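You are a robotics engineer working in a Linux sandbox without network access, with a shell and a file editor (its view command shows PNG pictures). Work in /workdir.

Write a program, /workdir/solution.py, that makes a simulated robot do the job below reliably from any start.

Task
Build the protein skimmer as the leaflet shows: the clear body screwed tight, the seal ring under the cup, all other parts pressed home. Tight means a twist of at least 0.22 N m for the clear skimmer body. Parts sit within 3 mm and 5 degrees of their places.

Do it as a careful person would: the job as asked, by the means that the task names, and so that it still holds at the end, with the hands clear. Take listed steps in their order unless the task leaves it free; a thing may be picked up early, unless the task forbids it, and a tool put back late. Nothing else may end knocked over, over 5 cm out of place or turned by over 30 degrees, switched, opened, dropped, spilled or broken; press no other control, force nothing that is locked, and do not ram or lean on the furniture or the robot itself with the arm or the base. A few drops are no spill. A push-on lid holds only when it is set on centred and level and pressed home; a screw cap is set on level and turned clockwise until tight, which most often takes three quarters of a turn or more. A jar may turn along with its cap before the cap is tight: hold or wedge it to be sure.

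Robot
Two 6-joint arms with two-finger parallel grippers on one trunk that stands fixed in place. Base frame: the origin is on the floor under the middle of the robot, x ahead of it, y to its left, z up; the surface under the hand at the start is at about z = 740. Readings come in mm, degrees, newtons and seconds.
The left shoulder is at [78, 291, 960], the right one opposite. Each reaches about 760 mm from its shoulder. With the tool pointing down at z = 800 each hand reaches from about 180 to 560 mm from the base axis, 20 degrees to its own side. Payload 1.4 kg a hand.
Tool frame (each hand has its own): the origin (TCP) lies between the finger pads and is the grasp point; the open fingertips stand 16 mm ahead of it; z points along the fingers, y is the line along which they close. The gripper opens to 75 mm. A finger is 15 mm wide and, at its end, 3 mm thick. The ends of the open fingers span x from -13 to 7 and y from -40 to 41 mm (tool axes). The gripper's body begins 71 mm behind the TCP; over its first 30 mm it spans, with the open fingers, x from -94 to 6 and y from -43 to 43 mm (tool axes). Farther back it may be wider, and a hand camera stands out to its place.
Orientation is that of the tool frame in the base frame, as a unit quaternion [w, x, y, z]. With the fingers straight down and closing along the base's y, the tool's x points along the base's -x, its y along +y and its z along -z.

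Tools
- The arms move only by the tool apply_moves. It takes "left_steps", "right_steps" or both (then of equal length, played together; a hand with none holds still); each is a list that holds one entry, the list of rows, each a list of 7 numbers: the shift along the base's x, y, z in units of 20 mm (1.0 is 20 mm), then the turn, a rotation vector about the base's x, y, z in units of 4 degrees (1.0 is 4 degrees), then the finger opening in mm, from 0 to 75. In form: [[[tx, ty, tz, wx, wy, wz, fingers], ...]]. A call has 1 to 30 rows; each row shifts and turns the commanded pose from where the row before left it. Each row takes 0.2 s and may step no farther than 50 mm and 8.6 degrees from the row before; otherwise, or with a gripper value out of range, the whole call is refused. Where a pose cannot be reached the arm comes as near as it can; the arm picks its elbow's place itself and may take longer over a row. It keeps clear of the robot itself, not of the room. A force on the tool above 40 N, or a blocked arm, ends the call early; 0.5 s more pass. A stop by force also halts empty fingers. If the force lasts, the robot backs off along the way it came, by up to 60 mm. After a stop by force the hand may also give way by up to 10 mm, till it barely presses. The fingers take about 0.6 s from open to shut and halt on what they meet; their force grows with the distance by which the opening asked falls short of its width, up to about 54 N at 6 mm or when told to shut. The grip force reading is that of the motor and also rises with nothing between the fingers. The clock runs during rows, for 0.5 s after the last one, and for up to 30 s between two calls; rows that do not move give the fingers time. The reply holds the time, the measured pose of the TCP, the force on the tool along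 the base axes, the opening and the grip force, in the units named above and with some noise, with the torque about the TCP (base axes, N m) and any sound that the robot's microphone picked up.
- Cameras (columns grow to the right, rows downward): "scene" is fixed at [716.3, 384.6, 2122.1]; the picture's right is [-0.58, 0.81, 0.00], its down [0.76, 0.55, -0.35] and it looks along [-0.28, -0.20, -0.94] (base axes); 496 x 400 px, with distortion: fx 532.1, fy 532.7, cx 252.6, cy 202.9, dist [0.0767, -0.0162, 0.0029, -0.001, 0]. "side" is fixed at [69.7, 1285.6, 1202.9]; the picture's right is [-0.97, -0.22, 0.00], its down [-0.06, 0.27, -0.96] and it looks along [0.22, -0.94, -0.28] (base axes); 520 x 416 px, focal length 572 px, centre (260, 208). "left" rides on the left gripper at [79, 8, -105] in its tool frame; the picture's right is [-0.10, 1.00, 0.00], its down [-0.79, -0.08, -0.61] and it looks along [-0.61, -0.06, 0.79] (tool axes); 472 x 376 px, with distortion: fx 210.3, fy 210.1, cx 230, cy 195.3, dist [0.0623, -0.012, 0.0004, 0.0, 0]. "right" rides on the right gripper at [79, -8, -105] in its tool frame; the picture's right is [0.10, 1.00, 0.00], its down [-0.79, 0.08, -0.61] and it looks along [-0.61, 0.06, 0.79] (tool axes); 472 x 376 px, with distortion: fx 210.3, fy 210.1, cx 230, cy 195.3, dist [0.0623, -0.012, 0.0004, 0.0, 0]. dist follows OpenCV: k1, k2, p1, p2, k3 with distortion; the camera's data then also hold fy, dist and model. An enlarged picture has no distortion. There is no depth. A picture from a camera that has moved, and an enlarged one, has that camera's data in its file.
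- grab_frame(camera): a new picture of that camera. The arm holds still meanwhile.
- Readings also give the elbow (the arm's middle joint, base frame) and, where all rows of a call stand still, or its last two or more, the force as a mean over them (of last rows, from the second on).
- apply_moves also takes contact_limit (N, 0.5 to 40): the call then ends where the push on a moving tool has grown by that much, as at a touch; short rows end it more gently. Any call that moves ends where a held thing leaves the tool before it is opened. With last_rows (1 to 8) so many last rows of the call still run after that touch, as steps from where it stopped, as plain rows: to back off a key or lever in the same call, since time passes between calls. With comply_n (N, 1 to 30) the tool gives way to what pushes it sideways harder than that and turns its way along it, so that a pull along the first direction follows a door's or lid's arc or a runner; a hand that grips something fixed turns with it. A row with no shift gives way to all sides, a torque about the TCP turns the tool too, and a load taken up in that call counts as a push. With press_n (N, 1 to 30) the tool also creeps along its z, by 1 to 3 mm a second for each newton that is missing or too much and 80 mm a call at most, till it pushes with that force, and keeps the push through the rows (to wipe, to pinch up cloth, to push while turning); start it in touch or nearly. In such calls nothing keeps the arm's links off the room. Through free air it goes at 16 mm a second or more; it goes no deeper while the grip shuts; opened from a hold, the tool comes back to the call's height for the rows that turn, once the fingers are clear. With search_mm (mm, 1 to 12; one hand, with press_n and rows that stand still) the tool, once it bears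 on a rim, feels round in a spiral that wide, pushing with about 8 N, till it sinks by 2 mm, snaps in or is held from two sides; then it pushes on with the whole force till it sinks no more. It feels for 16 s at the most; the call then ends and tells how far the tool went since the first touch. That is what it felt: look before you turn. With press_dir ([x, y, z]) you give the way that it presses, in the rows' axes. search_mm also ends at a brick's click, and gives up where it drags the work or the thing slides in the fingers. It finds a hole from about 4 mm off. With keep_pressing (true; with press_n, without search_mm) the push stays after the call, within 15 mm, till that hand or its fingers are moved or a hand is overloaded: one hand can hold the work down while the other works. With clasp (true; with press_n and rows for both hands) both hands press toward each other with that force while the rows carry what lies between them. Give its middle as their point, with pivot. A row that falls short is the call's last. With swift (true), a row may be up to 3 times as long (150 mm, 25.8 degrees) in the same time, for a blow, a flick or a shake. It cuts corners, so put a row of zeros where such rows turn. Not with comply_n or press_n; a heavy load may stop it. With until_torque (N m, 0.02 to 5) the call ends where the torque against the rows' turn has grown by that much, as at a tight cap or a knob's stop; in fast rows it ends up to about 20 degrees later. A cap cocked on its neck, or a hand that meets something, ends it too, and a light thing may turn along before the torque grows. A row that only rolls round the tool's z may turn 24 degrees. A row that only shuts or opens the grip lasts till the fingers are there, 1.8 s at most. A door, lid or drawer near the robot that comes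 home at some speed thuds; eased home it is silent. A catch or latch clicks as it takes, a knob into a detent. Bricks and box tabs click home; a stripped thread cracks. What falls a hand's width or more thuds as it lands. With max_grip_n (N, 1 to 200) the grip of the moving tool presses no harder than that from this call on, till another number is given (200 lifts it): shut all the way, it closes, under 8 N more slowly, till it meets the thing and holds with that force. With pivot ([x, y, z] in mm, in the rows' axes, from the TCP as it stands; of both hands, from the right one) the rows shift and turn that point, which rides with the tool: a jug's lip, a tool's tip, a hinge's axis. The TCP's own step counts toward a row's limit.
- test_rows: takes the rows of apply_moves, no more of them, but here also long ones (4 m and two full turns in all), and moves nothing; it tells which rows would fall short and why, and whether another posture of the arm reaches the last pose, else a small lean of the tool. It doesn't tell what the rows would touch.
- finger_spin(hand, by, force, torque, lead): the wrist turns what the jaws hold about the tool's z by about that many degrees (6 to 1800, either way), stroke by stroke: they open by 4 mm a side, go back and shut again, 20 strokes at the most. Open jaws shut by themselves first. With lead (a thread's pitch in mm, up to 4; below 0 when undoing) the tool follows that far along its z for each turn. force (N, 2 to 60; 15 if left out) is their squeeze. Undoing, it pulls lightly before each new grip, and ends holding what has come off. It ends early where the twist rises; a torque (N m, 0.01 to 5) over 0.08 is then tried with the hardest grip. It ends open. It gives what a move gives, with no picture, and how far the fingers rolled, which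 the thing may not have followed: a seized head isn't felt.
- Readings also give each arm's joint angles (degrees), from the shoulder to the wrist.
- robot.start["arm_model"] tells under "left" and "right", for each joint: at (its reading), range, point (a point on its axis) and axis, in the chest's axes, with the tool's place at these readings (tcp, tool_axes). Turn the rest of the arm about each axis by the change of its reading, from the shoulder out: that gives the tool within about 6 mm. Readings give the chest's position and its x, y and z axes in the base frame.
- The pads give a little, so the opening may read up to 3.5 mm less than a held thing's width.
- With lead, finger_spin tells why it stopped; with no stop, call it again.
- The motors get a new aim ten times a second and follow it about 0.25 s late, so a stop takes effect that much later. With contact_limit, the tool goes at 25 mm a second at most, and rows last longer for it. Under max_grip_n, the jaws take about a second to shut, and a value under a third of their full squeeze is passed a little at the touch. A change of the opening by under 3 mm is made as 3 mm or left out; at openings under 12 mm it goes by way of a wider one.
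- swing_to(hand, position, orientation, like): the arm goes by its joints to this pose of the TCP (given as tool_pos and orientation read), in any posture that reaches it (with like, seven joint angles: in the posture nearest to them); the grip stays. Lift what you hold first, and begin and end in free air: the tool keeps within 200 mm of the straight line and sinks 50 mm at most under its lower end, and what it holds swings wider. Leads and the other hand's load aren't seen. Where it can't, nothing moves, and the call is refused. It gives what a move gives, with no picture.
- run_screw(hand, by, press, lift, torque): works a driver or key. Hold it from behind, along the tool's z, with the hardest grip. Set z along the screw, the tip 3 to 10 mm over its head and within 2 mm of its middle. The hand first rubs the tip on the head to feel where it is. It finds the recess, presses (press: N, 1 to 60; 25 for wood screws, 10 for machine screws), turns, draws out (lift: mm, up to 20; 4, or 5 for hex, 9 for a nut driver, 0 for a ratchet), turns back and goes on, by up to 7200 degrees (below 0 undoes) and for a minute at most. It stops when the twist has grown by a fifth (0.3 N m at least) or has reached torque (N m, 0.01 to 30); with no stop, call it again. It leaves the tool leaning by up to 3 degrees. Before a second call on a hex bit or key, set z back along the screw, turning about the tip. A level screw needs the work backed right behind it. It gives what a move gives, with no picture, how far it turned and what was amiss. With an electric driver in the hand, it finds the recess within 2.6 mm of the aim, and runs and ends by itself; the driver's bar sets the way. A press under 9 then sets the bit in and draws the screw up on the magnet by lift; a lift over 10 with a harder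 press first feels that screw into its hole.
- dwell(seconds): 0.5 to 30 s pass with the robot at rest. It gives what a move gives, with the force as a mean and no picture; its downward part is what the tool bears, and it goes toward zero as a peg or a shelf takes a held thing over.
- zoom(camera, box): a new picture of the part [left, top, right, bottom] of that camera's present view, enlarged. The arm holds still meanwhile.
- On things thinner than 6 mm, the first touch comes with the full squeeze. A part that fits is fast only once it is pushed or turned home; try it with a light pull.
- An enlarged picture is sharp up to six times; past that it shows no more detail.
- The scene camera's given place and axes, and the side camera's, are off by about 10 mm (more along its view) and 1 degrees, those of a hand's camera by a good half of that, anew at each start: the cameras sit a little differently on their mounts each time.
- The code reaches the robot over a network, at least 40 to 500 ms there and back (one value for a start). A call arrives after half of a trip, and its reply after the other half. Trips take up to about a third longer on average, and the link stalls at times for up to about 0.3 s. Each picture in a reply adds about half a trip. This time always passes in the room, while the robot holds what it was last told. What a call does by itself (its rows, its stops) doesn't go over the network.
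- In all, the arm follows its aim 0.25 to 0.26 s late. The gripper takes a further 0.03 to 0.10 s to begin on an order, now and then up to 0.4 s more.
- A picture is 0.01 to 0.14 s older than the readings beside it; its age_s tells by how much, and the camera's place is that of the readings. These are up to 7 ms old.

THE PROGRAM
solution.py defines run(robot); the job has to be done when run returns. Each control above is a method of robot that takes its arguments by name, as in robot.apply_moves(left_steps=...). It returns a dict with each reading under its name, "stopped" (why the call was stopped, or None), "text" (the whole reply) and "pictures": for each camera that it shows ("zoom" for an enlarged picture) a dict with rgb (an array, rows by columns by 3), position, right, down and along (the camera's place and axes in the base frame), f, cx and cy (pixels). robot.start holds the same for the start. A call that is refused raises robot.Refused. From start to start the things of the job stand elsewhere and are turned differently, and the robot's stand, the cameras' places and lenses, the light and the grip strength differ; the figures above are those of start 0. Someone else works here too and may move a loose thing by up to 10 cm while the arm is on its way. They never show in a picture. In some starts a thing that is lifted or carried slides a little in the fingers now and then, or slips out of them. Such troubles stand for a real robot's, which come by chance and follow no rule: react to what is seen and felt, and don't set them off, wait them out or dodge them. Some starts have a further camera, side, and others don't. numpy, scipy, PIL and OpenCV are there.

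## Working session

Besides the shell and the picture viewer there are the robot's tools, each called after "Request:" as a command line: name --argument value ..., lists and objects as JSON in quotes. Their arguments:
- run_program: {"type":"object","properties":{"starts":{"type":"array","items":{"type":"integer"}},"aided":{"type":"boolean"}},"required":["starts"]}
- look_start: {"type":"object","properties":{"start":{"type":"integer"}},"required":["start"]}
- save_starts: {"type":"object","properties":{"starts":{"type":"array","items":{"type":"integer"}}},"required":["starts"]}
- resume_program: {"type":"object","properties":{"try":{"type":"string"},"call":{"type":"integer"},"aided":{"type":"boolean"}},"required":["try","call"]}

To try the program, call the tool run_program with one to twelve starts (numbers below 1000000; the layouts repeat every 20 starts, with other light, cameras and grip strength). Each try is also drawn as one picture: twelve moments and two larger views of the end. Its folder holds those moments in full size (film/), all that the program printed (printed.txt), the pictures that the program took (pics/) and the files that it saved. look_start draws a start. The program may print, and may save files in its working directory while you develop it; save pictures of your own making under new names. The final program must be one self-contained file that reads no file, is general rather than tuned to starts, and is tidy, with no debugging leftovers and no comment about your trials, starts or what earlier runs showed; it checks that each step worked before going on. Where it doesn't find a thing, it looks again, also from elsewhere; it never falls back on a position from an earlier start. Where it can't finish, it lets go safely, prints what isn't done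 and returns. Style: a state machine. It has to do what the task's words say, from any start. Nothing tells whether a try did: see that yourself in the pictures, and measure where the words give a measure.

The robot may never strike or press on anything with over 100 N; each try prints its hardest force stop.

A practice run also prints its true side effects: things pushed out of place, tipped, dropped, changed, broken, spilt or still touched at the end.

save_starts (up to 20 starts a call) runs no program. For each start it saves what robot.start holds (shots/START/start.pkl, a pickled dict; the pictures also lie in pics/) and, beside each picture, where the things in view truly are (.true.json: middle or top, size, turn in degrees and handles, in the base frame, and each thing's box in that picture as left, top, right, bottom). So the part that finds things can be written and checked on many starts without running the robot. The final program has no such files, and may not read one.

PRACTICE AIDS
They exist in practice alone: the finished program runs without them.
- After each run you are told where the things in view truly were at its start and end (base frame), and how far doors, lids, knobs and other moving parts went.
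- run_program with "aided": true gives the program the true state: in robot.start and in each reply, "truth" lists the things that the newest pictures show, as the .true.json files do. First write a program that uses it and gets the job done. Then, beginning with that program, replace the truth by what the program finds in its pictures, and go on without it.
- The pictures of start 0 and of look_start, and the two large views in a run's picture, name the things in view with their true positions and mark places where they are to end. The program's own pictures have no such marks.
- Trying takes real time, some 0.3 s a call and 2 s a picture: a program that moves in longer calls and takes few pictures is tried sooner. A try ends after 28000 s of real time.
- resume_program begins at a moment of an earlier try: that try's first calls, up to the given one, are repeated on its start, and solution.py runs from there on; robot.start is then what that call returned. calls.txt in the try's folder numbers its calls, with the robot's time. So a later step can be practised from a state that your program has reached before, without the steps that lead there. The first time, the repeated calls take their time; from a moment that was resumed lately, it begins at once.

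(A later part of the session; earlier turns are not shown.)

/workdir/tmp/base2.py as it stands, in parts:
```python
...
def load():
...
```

```bash
cd /workdir && cat src/i_plan.py tmp/plan.py exp/dev.py; cat tmp/o1 tmp/o2; cat build.sh
```

```text
# ------------------------------------------------------------------ planning

PINCH = vec(-1, 0, 8)  # the middle of the finger pads


class Grasp(NamedTuple):
    """How a part is taken."""
    width: float  # of what lies between the pads
    heights: tuple  # where on its axis
    aside: float = 0.0  # how far from its axis
    shallow: float = 0.0  # how much nearer to the fingertips than the middle of the pads


class Seat(NamedTuple):
    """Where a part goes. Heights are those of its origin in the frame of the part that takes it."""
    onto: str
    x: float
    home: float
    mouth: float  # where the two first meet
    clear: float  # where it has passed all that it goes over
    radius: float  # of the joint


GRASPS = {"base": Grasp(20, (44,)), "plate": Grasp(18, (14, 16.5)), "body": Grasp(36.5, (127, 129.5)),
          "ring": Grasp(4, (2,), aside=22, shallow=5.5), "cup": Grasp(59, (46,)), "lid": Grasp(13, (19.5, 22)),
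          "pipe": Grasp(20, (98,)), "knob": Grasp(28, (14, 18)), "tube": Grasp(7.8, (80,), shallow=5),
          "muffler": Grasp(26, (27,))}
SEATS = {"plate": Seat("base", 0, 45.8, 60, 60, 5), "body": Seat("base", 0, 31.5, 43, 66, 34),
         "ring": Seat("body", 0, 117, 135, 135, 19), "cup": Seat("body", 0, 121, 135, 135, 19),
         "lid": Seat("cup", 0, 55, 61.6, 61.6, 26), "pipe": Seat("base", DRAIN_X, 26, 42, 42, 10),
         "knob": Seat("pipe", 0, 99, 114.4, 114.4, 10), "tube": Seat("base", PUMP_X, 49, 66, 66, 4),
         "muffler": Seat("tube", 0, 86, 100, 100, 4)}
BACK_OFF, HOVER = 45.0, 16.0


class Move(NamedTuple):
    """An arm takes a part with its tool at `hold` in the part's frame, and brings it to `goal`, or else home."""
    side: str
    hold: np.ndarray
    goal: Optional[np.ndarray]


def backed(T, distance):
    return T @ pose((0, 0, -distance))


def upright(T):
    """The same pose of a round thing, with its y level."""
    return pose(T[:3, 3]) @ spin(2, azimuth(T[:3, 2]) if T[2, 2] < 0.99 else 0.0) @ spin(1, angle_between(T[:3, 2], EZ))


def jaw_opening(name):
    return min(75.0, GRASPS[name].width + 17)


def home_pose(name, base):
    """Where a part belongs if the base stands at a pose."""
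    if name == "base":
        return base
    return home_pose(SEATS[name].onto, base) @ pose((SEATS[name].x, 0, SEATS[name].home))


class Planner:
    """Chooses grasps, places and ways that the arms can manage without touching anything."""

    def __init__(self, parts, arms):
        self.parts, self.arms = parts, arms
        self.near_edge = 300.0

    def obstacles(self, *without):
        return [TRUNK] + [part for part in self.parts.values()
                          if part.known and part.name not in without and not isinstance(part.parent, Linkage)]

    def other(self, arm):
        return self.arms["right" if arm.side == "left" else "left"]

    @staticmethod
    def gaps(arm, q, things, opening=None, laden=True):
        """The room that an arm has at each of some joint readings, to the things and to the table."""
        centres, radii = arm.balls(q, opening, laden)
        radii = radii + 4 * (radii > 12.6)
        return clearance(centres, radii, things), (centres[..., 2] - radii).min(-1) - TABLE

    def effort(self, arm, tools, things, opening, rise):
        """How awkward each tool pose is to come to, along the fingers and from above; infinite if it can't be."""
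        costs = np.full(len(tools), np.inf)
        q = arm.linkage.solve(np.stack([tools, backed(tools, BACK_OFF / 2), backed(tools, BACK_OFF),
                                        shifted(tools, EZ * rise)], 1))
        room = joint_room(q).min(1) / DEG
        fine = np.flatnonzero(room > 2.5)
        if len(fine):
            around, under = (g.min(1) for g in self.gaps(arm, q[fine], things, opening, laden=False))
            cost = (np.maximum(10 - room[fine], 0) / 5) ** 2 + (np.maximum(16 - around, 0) / 7) ** 2 \
                + ((q[fine, 0, 4:] / (100 * DEG)) ** 2).sum(1) * 0.5
            costs[fine] = np.where((around > 2.5) & (under > 0.3), cost, np.inf)
        return costs

    def stances(self, name, T, things, fitting=False):
        """The ways to hold a part that is at T: for each arm and kind of hold, the cost and the best hold."""
        grasp, found = GRASPS[name], {}
        leans = np.arange(-50, 51, 10) if T[2, 2] > 0.9 and name != "body" else np.arange(-170, 181, 10)
        if fitting and name == "body":
            leans = [0]
        kinds = np.array(list(itertools.product(grasp.heights, {grasp.aside, -grasp.aside}, leans, range(0, 360, 15))))
        height, aside, lean, turn = kinds.T
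        holds = spin(2, turn * DEG) @ pose(np.c_[0 * aside, aside, height]) @ spin(1, (180 - lean) * DEG) \
            @ pose(-PINCH - EZ * grasp.shallow)
        tools = (upright(T) if name in ROUND else T) @ holds
        sound = (tools[:, 2, 2] < -0.2) & (np.abs(tools[:, 2, 1]) < 0.3)
        hand = hand_balls(round(jaw_opening(name)))
        sound[sound] = clearance(at(tools[sound], hand[:, :3]), hand[:, 3], [Thing(SHAPES[name], T)]) > 0.8
        kinds, tools = kinds[sound], tools[sound]
        rise = SEATS[name].clear - SEATS[name].home + HOVER if fitting else 40.0
        extra = (kinds[:, 2] / 22) ** 2 if fitting else (np.arccos(-tools[:, 2, 2].clip(-1, 1)) / (45 * DEG)) ** 2
        extra = extra + 30 * tools[:, 2, 1] ** 2 + 0.1 * (kinds[:, 0] - grasp.heights[0])
        for arm in self.arms.values():
            costs = self.effort(arm, tools, things, jaw_opening(name), rise) + extra
            for k in np.argsort(costs)[:np.isfinite(costs).sum()]:
                found.setdefault((arm.side, *kinds[k, :3 if name in ROUND else 4]), (costs[k], inv(T) @ tools[k]))
        return found

    def spots(self, things):
        """Roomy spots on the table: some in easy reach of each arm, and some in reach of both."""
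        grid = np.stack(np.meshgrid(np.arange(max(self.near_edge + 55, 260), 560, 25), np.arange(-475.0, 480, 25)), -1)
        grid = grid.reshape(-1, 2)
        column = np.stack([np.c_[grid, np.full(len(grid), TABLE + z)] for z in (8, 50, 100)], 1)
        room = np.minimum(clearance(column, 0.0, things, 120), grid[:, 0] - self.near_edge + 30)
        left, right = (norm(grid - shoulder[:2]) for shoulder in SHOULDER.values())
        found = []
        for far in (np.abs(left - 320), np.abs(right - 320), np.maximum(left, right) - 380) * 2:
            merit = room - 0.35 * far - sum(200 * (norm(grid - spot) < 70) for spot in found)
            found.append(grid[np.where(room > 45, merit, merit - 500).argmax()])
        return found

    def next_move(self, name):
        """The first move of the cheapest series of moves that brings a part home."""
        part, things = self.parts[name], self.obstacles(name)
        home = self.stances(name, home_pose(name, self.parts["base"].T), things, fitting=True)
        starts = self.stances(name, part.T, things)

        def link(here, there):
            return min(((3 + here[key][0] + there[key][0], key) for key in here if key in there), default=(np.inf, None))

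        best, key = link(starts, home)
        goal = None
        if best > 7:
            stages = [resting(name, slant, yaw * DEG, spot) for spot in self.spots(things)
                      for slant in RESTS[name] if slant < 120 and (slant == 0 or name != "cup")
                      for yaw in (range(0, 360, 30) if slant else (0,))]
            shell = skin(name)
            stages = [T for T in stages if clearance(at(T, shell[:, :3]), 2.0, things) > 18]
            ways = [self.stances(name, T, things) for T in stages]
            remaining = [link(way, home)[0] for way in ways]
            for _ in range(2):
                onward = sorted(range(len(ways)), key=remaining.__getitem__)[:30]
                remaining = [min([remaining[i]] + [link(way, ways[k])[0] + remaining[k] for k in onward])
                             for i, way in enumerate(ways)]
            for T, way, rest in zip(stages, ways, remaining):
                cost, first = link(starts, way)
                if cost + rest < best:
                    best, key, goal = cost + rest, first, T
        if key is None:
            raise Trouble(f"there is no way to bring the {name} home")
        self.cost = best
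        return Move(key[0], starts[key][1], goal)

    def site_cost(self, site, names):
        """How awkward it is to take these parts, and to fit them, with the base at a site."""
        cost = 0.0
        built = [Thing(SHAPES[name], home_pose(name, site)) for name in ["base", *SEATS] if name not in names]
        for k, name in enumerate(names):
            things = self.obstacles(*(n for n in ["base", *SEATS] if n not in names[k + 1:])) + built
            homes = self.stances(name, home_pose(name, site), things, fitting=True)
            starts = self.stances(name, self.parts[name].T, things)
            direct = min((starts[key][0] + homes[key][0] for key in starts if key in homes), default=np.inf)
            staged = 5 + sum(min((c for c, _ in ways.values()), default=50) for ways in (starts, homes))
            cost += min(direct, staged)
            built.append(Thing(SHAPES[name], home_pose(name, site)))
        return cost

    def base_move(self, names):
        """A move that brings the base to where these parts can be fitted more easily, if that is worth it."""
        base, things = self.parts["base"], self.obstacles("base")
        sites = np.array([standing(x, y, yaw=yaw * DEG) for x in range(270, 480, 15) for y in range(-200, 201, 20)
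                          for yaw in range(0, 360, 15)])
        shell = at(sites, skin("base")[::2, :3])
        inside = shell[..., 0].min(1) > self.near_edge + 15
        sites, shell = sites[inside], shell[inside]
        room = clearance(shell, 0.0, things)
        reach = np.array([norm(sites[:, :2, 3] - shoulder[:2]) for shoulder in SHOULDER.values()])
        rough = (np.maximum(reach - 390, 0) ** 2).sum(0) / 2500 + (np.maximum(reach.min(0) - 390, 0) / 20) ** 2 \
            + ((60 - room) / 25) ** 2 + 1.5 * (1 - sites[:, 1, 0])
        starts = self.stances("base", base.T, things)
        best, move, tried = self.site_cost(base.T, names) - 3, None, []
        for site in sites[np.argsort(np.where(room > 14, rough, np.inf))[:min(300, (room > 14).sum())]]:
            if any(gap(site, other)[0] < 45 and gap(site, other)[1] < 40 * DEG for other in tried):
                continue
            tried.append(site)
            ends = self.stances("base", site, things)
            cost, key = min(((starts[key][0] + ends[key][0], key) for key in starts if key in ends), default=(99, None))
            cost += self.site_cost(site, names) if key else np.inf
            if cost < best:
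                best, move = cost, Move(key[0], starts[key][1], site)
            if len(tried) >= (6 if best < 60 else 20):
                break
        self.cost = best
        return move

    def placing(self, arm, goal, rise, prefer=None):
        """The best tool pose that brings the held part to a goal; a round part may be spun about its axis."""
        part = arm.held
        turns = np.arange(0, 360, 5) * DEG if part.name in ROUND else np.zeros(1)
        tools = goal @ spin(2, turns) @ inv(part.local)
        costs = self.effort(arm, tools, self.obstacles(), jaw_opening(part.name), rise) + 30 * tools[:, 2, 1] ** 2
        if prefer:
            fine = np.isfinite(costs)
            costs[fine] += prefer(tools[fine])
        if not np.isfinite(costs.min()):
            raise Trouble(f"the {part.name} can't be put there as it is held")
        return tools[costs.argmin()]

    def lookout(self, arm, point, marks, worker_q):
        """Joint readings from which an arm's camera sees marks around a point, across the working camera's view."""
        worker = self.other(arm)
        busy = [worker.bulk(q) for q in worker_q]
        bearing, rise, distance, skew = np.array(list(itertools.product(
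            np.arange(0, 360, 15) * DEG, vec(14, 26, 40) * DEG, (220, 290, 380), vec(-25, 0, 25) * DEG))).T
        eyes = point + distance[:, None] * (heading(bearing) * np.cos(rise)[:, None] + EZ * np.sin(rise)[:, None])
        mount = vec(79, 0, -105)
        q = arm.linkage.solve(tool_pose(eyes, bearing + math.pi + skew, 72 * DEG - rise) @ pose(-mount))
        fine = np.flatnonzero(joint_room(q) > 4 * DEG)
        around, under = self.gaps(arm, q[fine], self.obstacles() + busy, 75)
        fine = fine[np.minimum(around, under) > 35]
        own = at(worker.linkage.chain(worker_q[0])[0], mount) - point
        costs = 2 * np.cos(bearing - azimuth(own)) ** 2 + distance / 200 + rise + np.abs(skew)
        fingers = Thing(worker.fingers.shape, worker.linkage.chain(worker_q[0])[0])
        centres, radii = worker.balls(worker_q[0], laden=False)
        hiding = self.obstacles() + [fingers, Thing([Balls(centres[radii > 12.6], radii[radii > 12.6])], np.eye(4))]
        fine = fine[np.argsort(costs[fine])[:60]]
        for k in fine:
            costs[k] += 8 * np.mean(cast(hiding, eyes[k], unit(marks - eyes[k]))[0] < norm(marks - eyes[k]) - 2)
        return q[fine[np.argsort(costs[fine])[:3]]]

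    def route(self, arm, goal):
        """Joint readings by way of which an arm comes to a goal with room to spare."""
        things = self.obstacles() + [self.other(arm).bulk()]
        ends = np.array([arm.q, goal])
        nodes = list(ends)
        for q in ends:
            T = arm.linkage.chain(q)[0]
            inward = unit((SHOULDER[arm.side] - T[:3, 3]) * LEVEL)
            nodes += [arm.linkage.solve(shifted(T, EZ * up + inward * back))
                      for up, back in ((50, 0), (110, 0), (40, 90), (120, 80), (200, 50), (220, 150))]
        for yaw in np.linspace(*ends[:, 0], 4):
            nodes += [arm.linkage.solve(tool_pose(SHOULDER[arm.side] + heading(yaw) * out + EZ * up, yaw, lean * DEG))
                      for out, up, lean in ((200, 40, 0), (260, 140, 25), (380, 190, 55))]
        nodes = np.array(nodes)
        nodes[2:] = nodes[2:].clip(JOINT_LOW + 5 * DEG, JOINT_HIGH - 5 * DEG)
        apart = norm((nodes[:, None] - nodes) * vec(420, 420, 360, 240, 190, 90))
        at_ends = np.minimum(*self.gaps(arm, ends, things))

        def price(a, b):
            q = np.linspace(nodes[a], nodes[b], 2 + int(apart[a, b] / 18))
            room = np.minimum(*self.gaps(arm, q, things))
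            from_ends = norm((q[:, None] - ends) * vec(420, 420, 360, 240, 190, 90))
            if (room < np.minimum((at_ends - 3 + 0.1 * from_ends).min(1), 24)).any():
                return np.inf
            return 40 + apart[a, b] * (1 + np.mean((np.maximum(45 - room, 0) / 15) ** 2))

        queue, done = [(0.0, 0.0, [0], True)], set()
        while queue:
            _, spent, path, priced = heapq.heappop(queue)
            node = path[-1]
            if node in done:
                continue
            if not priced:
                spent += price(path[-2], node)
                if np.isfinite(spent):
                    heapq.heappush(queue, (spent + apart[node, 1], spent, path, True))
            elif node == 1:
                return nodes[path[1:]]
            else:
                done.add(node)
                for onward in set(range(len(nodes))) - done:
                    guess = spent + 40 + apart[node, onward] + apart[onward, 1]
                    heapq.heappush(queue, (guess, spent, path + [onward], False))
        raise Trouble(f"there is no free way for the {arm.side} arm")
exec(open('/workdir/exp/dev.py').read())
class R: pass
def setup(s):
    robot=R(); robot.start=pickle.load(open(f'shots/{s}/start.pkl','rb'))
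    B=Belief(); parts={n:Part(B,n) for n in SHAPES}; arms={h:Arm(robot,B,h) for h in SHOULDER}
    f=f'tmp/lay{s}.pkl'
    if not os.path.exists(f):
        v=View(pickle.load(open(f'tmp/mos{s}.pkl','rb'))); S=Search(v); W=[]; found={}
        for n in ('leaflet','base','holder','body','muffler','lid','plate','knob','cup','pipe'):
            r=S.find(n,W); found[n]=r[0][1] if r and r[0][0]>.3 else true_things(survey_truth(s).values())[n].T; W.append(Thing(SHAPES[n],found[n]))
        found['ring']=found['holder']@pose((RING_X,0,19)); found['tube']=found['holder']@pose((TUBE_X,0,10))
        pickle.dump((found,S.near_edge()),open(f,'wb'))
    found,edge=pickle.load(open(f,'rb'))
    for n,T in found.items():
        if n in('ring','tube'): parts[n].put(T); parts[n].known=True
        else: parts[n].stand(T,1,DEG)
    P=Planner(parts,arms); P.near_edge=edge
    for a in arms.values(): a.linkage.advance(joints(a.side,tool_pose((150,520*a.sign,1020),-15*a.sign*DEG,22*DEG)))
    return parts,arms,P
def desc(m,part):
    T=part.T@m.hold; return '%s%d'%(m.side[0].upper(),round(angle_between(-m.hold[:3,2],EZ)/DEG))
if __name__=='__main__':
  for s in map(int,sys.argv[1:]):
    parts,arms,P=setup(s); t0=time.time(); names=list(SEATS)
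    m=P.base_move(names); out=['edge %d cost %.0f'%(P.near_edge,P.cost)]
    if m: out.append(desc(m,parts['base'])+'->(%d,%d,%d)'%(*m.goal[:2,3],azimuth(m.goal[:3,0])/DEG)); parts['base'].put(m.goal)
    out.append('%.0fs'%(time.time()-t0))
    for n in names:
        o=n+':'
        for k in range(5):
            try: m=P.next_move(n)
            except Trouble as e: o+='FAIL'; break
            if k==0: o+='[%.0f]'%P.cost
            o+=desc(m,parts[n])+('>' if m.goal is not None else '')
            if m.goal is None: break
            parts[n].put(m.goal)
        parts[n].put(home_pose(n,parts['base'].T)); out.append(o)
    print(s,'%.0fs'%(time.time()-t0),*out,flush=True)
# offline helpers
import glob, os, json, pickle, time, sys
def tool_axes(f,l): return tool_pose((0,0,0),f,l)[:3,:3]
for _f in sorted(glob.glob('/workdir/src/[a-y]_*.py')): exec(compile(open(_f).read(),_f,'exec'))
exec(open('/workdir/exp/common.py').read())
def draw(view,things,world=None,scale=2,crop=None):
    world=things if world is None else world
    im=cv2.resize(np.clip(view.rgb*(150/view.table.max()),0,255).astype(np.uint8),None,fx=scale,fy=scale,interpolation=cv2.INTER_CUBIC)
    for t in things:
        o=Outline(view,t,world,spacing=4)
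        for p,tr in zip(o.pixels(),o.trust):
            cv2.circle(im,(int(((p[0]+.5)*scale-.5)*16),int(((p[1]+.5)*scale-.5)*16)),14,(0,255,0) if tr==1 else (255,255,0),-1,cv2.LINE_AA,4)
    return im
def sheet(ims,cols,name='/workdir/tmp/a.png'):
    h=max(i.shape[0] for i in ims); w=max(i.shape[1] for i in ims)
    ims=[cv2.copyMakeBorder(i,0,h-i.shape[0],0,w-i.shape[1],0) for i in ims]
    while len(ims)%cols: ims.append(ims[0]*0)
    cv2.imwrite(name,np.vstack([np.hstack(ims[i:i+cols]) for i in range(0,len(ims),cols)])[:,:,::-1])
def aim_view(view,things,world,reach):
    sh,sc=best_shifts(view,things,world,reach)[0],0
    u=view.project(things[0].origin)
    view.T=turned(view.T,turn_onto(view.rays(u+sh),view.rays(u)),view.origin)
    return sh,sc
def calibrate(make,params,items,iters=3,reaches=(4,3),fixed=(),prior=1.5,verbose=True):
    """items: (view, thing, extra world, freedom factory); thing.shape is set from make(params)"""
    names=[n for n in params if n not in fixed]; p0=dict(params)
    for it in range(iters):
        shape=make(params); H=np.eye(len(names))/prior**2; g=np.array([(p0[n]-params[n])/prior**2 for n in names]); sup=[]
        alts=[make({**params,n:params[n]+0.02}) for n in names]
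        for view,thing,extra,mk in items:
            if hasattr(thing,'w'): shape=make(params,thing.w); alts=[make({**params,n:params[n]+0.02},thing.w) for n in names]
            thing.shape=shape; world=[thing]+extra
            fr=mk(view,thing); sup+=fit([(view,thing)],world,[fr],reaches)
            o=Outline(view,thing,world,spacing=3)
            if len(o)<10: continue
            o.search(reaches[-1]); m,w=o.misfit(1.5); sl=o.slopes(); pts=o.points()
            Jp=np.c_[sl,cross(pts-fr.pivot,sl)]@fr.basis*(1 if thing in fr.members else -1)
            sp=3*norm(thing.origin-view.origin)/view.f
            def allpts(sh):
                return [ (at(T,p),t@T[:3,:3].T) for s in sh if s.fitted for T in [thing.T@s.place] for p,t in s.edges(at(inv(T),view.origin),sp)]
            A=allpts(shape); P=np.vstack([a[0] for a in A])
            from scipy.spatial import cKDTree
            idx=cKDTree(P).query(pts)[1]; J=[]
            for alt in alts:
                B=allpts(alt)
                if len(B)==len(A) and all(len(a[0])==len(b[0]) for a,b in zip(A,B)): D=np.vstack([b[0] for b in B])[idx]-pts
                else:
                    Q=np.vstack([b[0] for b in B]); D=Q[cKDTree(Q).query(pts)[1]]-pts
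                j=(D*sl).sum(1)/0.02
                j[np.abs(j)>3*np.linalg.norm(sl,axis=1)]=0
                J.append(j)
            J=np.array(J).T; w=w/2
            Hpp=Jp.T@(Jp*w[:,None])+np.eye(6); Hps=Jp.T@(J*w[:,None])
            H+=J.T@(J*w[:,None])-Hps.T@np.linalg.solve(Hpp,Hps)
            g+=J.T@(m*w)-Hps.T@np.linalg.solve(Hpp,Jp.T@(m*w)-fr.used)
        d=np.linalg.solve(H,g); sd=np.sqrt(np.diag(np.linalg.inv(H)))
        for n,x in zip(names,d): params[n]=params[n]+float(x)
        if verbose: print('support',np.mean(sup).round(3),np.min(sup).round(3),'step',np.abs(d).max().round(2))
    print({n:round(params[n],2) for n in params}); print('weak',[(n,round(float(s),2)) for n,s in zip(names,sd) if s>0.15])
    for view,thing,*_ in items: thing.shape=make(params,thing.w) if hasattr(thing,'w') else make(params)
    return params
NAMES={'skimmer base':'base','black seal ring':'ring','red bubble plate':'plate','clear skimmer body':'body','collection cup':'cup','red cup lid':'lid','grey drain pipe':'pipe','red level knob':'knob','blue air tube':'tube','white air muffler':'muffler','skimmer parts holder':'holder'}
def true_pose(t):
    n=NAMES[t['name']]; c=vec(*t['centre']); H=t['size'][2]
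    if n in('base','holder'): R=rot(EZ*t['yaw']*DEG)
    elif t['tilt']>45: R=turn_onto(EZ,heading(t['yaw']*DEG)*math.sin(t['tilt']*DEG)+EZ*math.cos(t['tilt']*DEG))
    else: R=np.eye(3)
    T=pose(c-R[:,2]*H/2,R)
    if t['tilt']==0: T[2,3]=t['foot_top_z'][0]
    return T
def true_things(truth): return {NAMES[t['name']]:Thing(SHAPES[NAMES[t['name']]],true_pose(t)) for t in truth if t['name'] in NAMES}
def survey_log(s): return pickle.load(open('/workdir/runs/%s_start%d/log.pkl'%('009' if s<12 else '010',s),'rb'))
def survey_truth(s):
    tr={}
    for p in survey_log(s):
        for t in p['truth'] or []: tr[t['name']]=t
    return tr
0 48s edge 144 cost 117 37s plate:[4]L0 body:[11]L70>L0 ring:FAIL cup:[3]R10 lid:[5]R20 pipe:[4]L10 knob:[4]L10 tube:[3]R0 muffler:[12]R90>R50>L10
1 48s edge 248 cost 125 R0->(360,-20,119) 38s plate:[5]L20 body:[10]R70>R0 ring:FAIL cup:[3]R10 lid:[5]R20 pipe:[5]L10 knob:[6]L30 tube:[3]R0 muffler:[12]R90>R50>R0
2 63s edge 184 cost 121 48s plate:[4]L0 body:[14]L120>L60>L0 ring:FAIL cup:[3]R10 lid:[5]R20 pipe:[3]L10 knob:[3]L0 tube:[5]R20 muffler:[8]R50>R10
3 59s edge 228 cost 122 L0->(345,80,0) 47s plate:[4]L0 body:[9]L60>L0 ring:FAIL cup:[4]R20 lid:[5]R20 pipe:[3]L10 knob:[4]L0 tube:[3]R0 muffler:[12]R80>R50>L0
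4 44s edge 316 cost 129 R0->(390,-80,90) 34s plate:[4]R0 body:[9]R60>R0 ring:FAIL cup:[7]R40 lid:[8]R40 pipe:[4]L10 knob:[4]L0 tube:[4]R10 muffler:[12]R90>R50>R0
5 45s edge 188 cost 120 L0->(300,100,0) 37s plate:[4]L0 body:[10]L70>L0 ring:FAIL cup:[4]R20 lid:[4]L10 pipe:[3]L10 knob:[3]L0 tube:[3]R0 muffler:[9]R50>L0
6 51s edge 212 cost 120 40s plate:[4]L0 body:[12]L100>L60>L0 ring:FAIL cup:[4]R10 lid:[5]R20 pipe:[4]L10 knob:[4]L0 tube:[4]R10 muffler:[9]R50>L0
7 47s edge 256 cost 123 R20->(330,-200,90) 36s plate:[4]R0 body:[12]L110>R50>R0 ring:FAIL cup:[3]R0 lid:[4]R10 pipe:[7]L40 knob:[3]R0 tube:[3]R0 muffler:[9]R50>R0
8 58s edge 188 cost 121 L0->(345,-80,105) 46s plate:[4]R0 body:[12]L90>R60>R0 ring:FAIL cup:[4]R20 lid:[4]R10 pipe:[4]L10 knob:[4]L0 tube:[3]R0 muffler:[9]R50
9 48s edge 160 cost 123 R0->(345,-40,165) 37s plate:[4]L0 body:[13]L110>R50>R0 ring:FAIL cup:[3]R10 lid:[5]R10 pipe:[4]L10 knob:[6]R20 tube:[3]R0 muffler:[8]R50>R10
10 54s edge 156 cost 123 R0->(360,-40,165) 43s plate:[6]L20 body:[10]L70>R0 ring:FAIL cup:[3]R10 lid:[5]R20 pipe:[4]L10 knob:[4]L0 tube:[3]R0 muffler:[12]R90>R50>R10
11 43s edge 248 cost 125 L0->(315,40,90) 35s plate:[4]L0 body:[10]L70>L0 ring:FAIL cup:[3]R10 lid:[6]R30 pipe:[4]L10 knob:[6]L30 tube:[4]R0 muffler:[9]R50>L10
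12 28s edge 264 cost 244 L30->(450,180,119) 4s plate:[4]L0 body:[15]L100>L60>L0 ring:FAIL cup:[6]R10>L10 lid:[8]R0>L20 pipe:[7]L40 knob:FAIL tube:[7]L30 muffler:FAIL
13 58s edge 240 cost 122 L0->(315,-60,90) 49s plate:[5]L20 body:[9]R50>R0 ring:FAIL cup:[4]R20 lid:[4]R10 pipe:[4]L10 knob:[4]L0 tube:[3]R0 muffler:[12]R50
14 51s edge 216 cost 116 42s plate:[4]L0 body:[9]L60>R0 ring:FAIL cup:[3]R10 lid:[4]R10 pipe:[4]L10 knob:[4]R0 tube:[3]R0 muffler:[10]R50
15 36s edge 276 cost 123 R0->(345,-80,90) 27s plate:[4]L0 body:[9]R70>R0 ring:FAIL cup:[3]R10 lid:[4]R10 pipe:[4]L10 knob:[3]R0 tube:[7]R30 muffler:[12]R100>R50>R0
16 46s edge 196 cost 121 L0->(315,60,0) 37s plate:[4]L0 body:[9]L50>L0 ring:FAIL cup:[4]R20 lid:[5]R20 pipe:[4]L10 knob:[3]L0 tube:[3]R0 muffler:[9]R50>R0
17 49s edge 204 cost 170 L0->(315,-40,180) 37s plate:[4]L0 body:FAIL ring:FAIL cup:[3]R10 lid:[4]R10 pipe:[4]L10 knob:[4]R10 tube:[4]R0 muffler:[12]R90>R50>R10
18 40s edge 300 cost 130 L20->(450,100,105) 30s plate:[4]L0 body:[10]L60>L0 ring:FAIL cup:[7]R40 lid:[5]L20 pipe:[4]L10 knob:[6]L30 tube:[5]R20 muffler:[12]R90>R50
19 46s edge 300 cost 176 L10->(375,-40,90) 33s plate:[4]L0 body:FAIL ring:FAIL cup:[3]R10 lid:[5]L20 pipe:[4]L10 knob:[7]L40 tube:[5]R20 muffler:[12]R90>R50>R0
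#!/bin/bash
# usage: build.sh file... -> solution.py
cd /workdir; for f in "$@"; do cat $f; echo; echo; done | sed -e :a -e '/^\n*$/{$d;N;ba' -e '}' > solution.py; python3 -c "import ast;ast.parse(open('/workdir/solution.py').read())"
```

View /workdir/start0/pics/000_scene.png

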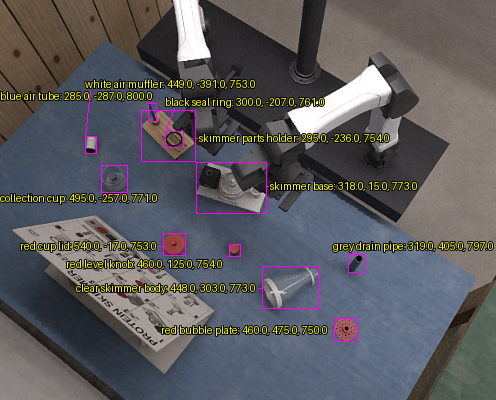

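```bash
cd /workdir && df -h . | tail -1 && du -sh runs && ls runs/009_start4 runs/009_start4/pics | head -40 && python3 - <<'E'
import pickle
L=pickle.load(open('runs/009_start4/log.pkl','rb'))
print(type(L),len(L)); p=L[-1]; print(p.keys())
for q in L:
    if q['truth']:
        for t in q['truth'][:12]: print(t)
        break
print(p.get('text'))
E
cat runs/009_start4/calls.txt | head -8 | cut -c1-200; cat exp/e5.py exp/common.py
```

```text
/dev/vda        252G  2.1G   80G   3% /
525M	runs
runs/009_start4:
calls.txt
film
film.png
log.pkl
pics
printed.txt
solution.py

runs/009_start4/pics:
000_left.json
000_left.png
000_right.json
000_right.png
000_scene.json
000_scene.png
000_side.json
000_side.png
003_scene.json
003_scene.png
004_zoom.json
004_zoom.png
005_zoom.json
005_zoom.png
006_zoom.json
006_zoom.png
007_zoom.json
007_zoom.png
008_zoom.json
008_zoom.png
009_zoom.json
009_zoom.png
010_zoom.json
010_zoom.png
011_zoom.json
011_zoom.png
012_left.json
012_left.png
013_zoom.json
013_zoom.png
<class 'list'> 13
dict_keys(['position', 'right', 'down', 'along', 'f', 'cx', 'cy', 'age_s', 'rgb', 'cam', 'tag', 'reading', 'cmd', 'truth'])
{'name': 'skimmer base', 'centre': [433.0, -98.0, 773.0], 'size': [184.0, 100.0, 66.0], 'yaw': 140.0, 'tilt': 0, 'foot_top_z': [740.0, 806.0]}
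{'name': 'black seal ring', 'centre': [568.0, -265.0, 761.0], 'size': [48.0, 48.0, 4.0], 'yaw': -86.0, 'tilt': 0, 'foot_top_z': [759.0, 763.0]}
{'name': 'red bubble plate', 'centre': [357.0, 70.0, 750.0], 'size': [56.0, 56.0, 20.0], 'yaw': 113.0, 'tilt': 0, 'foot_top_z': [740.0, 760.0]}
{'name': 'clear skimmer body', 'centre': [495.0, 140.0, 773.0], 'size': [78.0, 78.0, 135.0], 'yaw': -146.0, 'tilt': 100, 'foot_top_z': [723.0, 823.0]}
{'name': 'collection cup', 'centre': [610.0, -559.0, 771.0], 'size': [59.0, 59.0, 62.0], 'yaw': 111.0, 'tilt': 0, 'foot_top_z': [740.0, 802.0]}
{'name': 'red cup lid', 'centre': [616.0, -19.0, 753.0], 'size': [59.0, 59.0, 26.0], 'yaw': 91.0, 'tilt': 0, 'foot_top_z': [740.0, 766.0]}
{'name': 'grey drain pipe', 'centre': [546.0, 332.0, 797.0], 'size': [20.0, 20.0, 115.0], 'yaw': -74.0, 'tilt': 0, 'foot_top_z': [740.0, 855.0]}
{'name': 'red level knob', 'centre': [377.0, 150.0, 754.0], 'size': [28.0, 28.0, 27.0], 'yaw': 29.0, 'tilt': 0, 'foot_top_z': [740.0, 767.0]}
{'name': 'blue air tube', 'centre': [573.0, -347.0, 800.0], 'size': [8.0, 8.0, 100.0], 'yaw': -86.0, 'tilt': 0, 'foot_top_z': [750.0, 850.0]}
{'name': 'white air muffler', 'centre': [374.0, -437.0, 753.0], 'size': [26.0, 26.0, 42.0], 'yaw': -169.0, 'tilt': 90, 'foot_top_z': [740.0, 766.0]}
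None
1 1.9 s apply_moves
2 3.4 s apply_moves
3 3.6 s grab_frame
4 3.9 s zoom
5 4.3 s zoom
6 4.6 s zoom
7 4.9 s zoom
8 5.3 s zoom
def run(robot):
    s=Sim(robot)
    for h,sg in (('left',1),('right',-1)):
        s.jmove(h,tool_pose((150,520*sg,1020),-15*sg*DEG,22*DEG))
    p=s.shot('scene',tag='full'); H,W=p['rgb'].shape[:2]
    C=pose(p['position'],np.column_stack([p['right'],p['down'],p['along']]))
    for x in (320,600):
        for y in (-470,-160,150,460):
            c=at(inv(C),(x,y,760)); u=p['cx']+p['f']*c[0]/c[2]; v=p['cy']+p['f']*c[1]/c[2]; r=p['f']*235/c[2]
            s.shot('scene',[max(0,u-r),max(0,v-r),min(W,u+r),min(H,v+r)],'tile')
    for h in ('left','right'):
        s.shot(h,tag='full'); s.shot(h,[110,110,350,300],'finger')
    s.save()
import pickle, time
np.set_printoptions(precision=2,suppress=True,linewidth=170)
def read_pose(r,side):
    w,x,y,z=r[side+'_orientation']
    return pose(r[side+'_tool_pos'],Rotation.from_quat([x,y,z,w]).as_matrix())
class Sim:
    def __init__(s,robot):
        s.robot=robot; s.r=robot.start; s.log=[]
        s.cmd={h:read_pose(s.r,h) for h in ('left','right')}
        s.w={h:75 for h in s.cmd}
        s.truth={t['name']:t for t in robot.start.get('truth',[])}
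    def T(s,h): return read_pose(s.r,h)
    def rows(s,h,poses,w=None,**k):
        if w is not None: s.w[h]=w
        rows=[]; c=s.cmd[h]
        for P in poses:
            rows.append([*((P[:3,3]-c[:3,3])/20),*(rotvec(P[:3,:3]@c[:3,:3].T)/DEG/4),s.w[h]]); c=P
        rows=[[float(x) for x in r] for r in rows]
        for i in range(0,len(rows),30):
            s.r=s.robot.apply_moves(**{h+'_steps':[rows[i:i+30]]},**k)
            if s.r['stopped']: print('STOP',s.r['stopped']); break
        s.cmd[h]=c
        return s.r
    def line(s,h,T,step=25,w=None,**k):
        d,a=gap(s.cmd[h],T); n=max(1,int(math.ceil(max(d/step,a/DEG/7))))
        return s.rows(h,[blend(s.cmd[h],T,(i+1)/n) for i in range(n)],w,**k)
    def jmove(s,h,T,w=None,**k):
        q0=joints(h,s.cmd[h]); q1=joints(h,T)
        n=1
        while True:
            ps=[forward(h,q0+(q1-q0)*i/n) for i in range(n+1)]
            if all(gap(a,b)[0]<40 and gap(a,b)[1]<8*DEG for a,b in zip(ps,ps[1:])): break
            n+=1
        return s.rows(h,ps[1:],w,**k)
    def shot(s,cam,box=None,tag=''):
        r=s.robot.grab_frame(camera=cam) if box is None else s.robot.zoom(camera=cam,box=[int(round(b)) for b in box])
        p=dict(r['pictures'][cam if box is None else 'zoom'])
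        p.update(cam=cam,tag=tag,reading={k:v for k,v in s.r.items() if k not in('pictures','text')},cmd={h:c.copy() for h,c in s.cmd.items()},truth=r.get('truth'))
        s.log.append(p); return p
    def save(s): pickle.dump(s.log,open('log.pkl','wb'))
```

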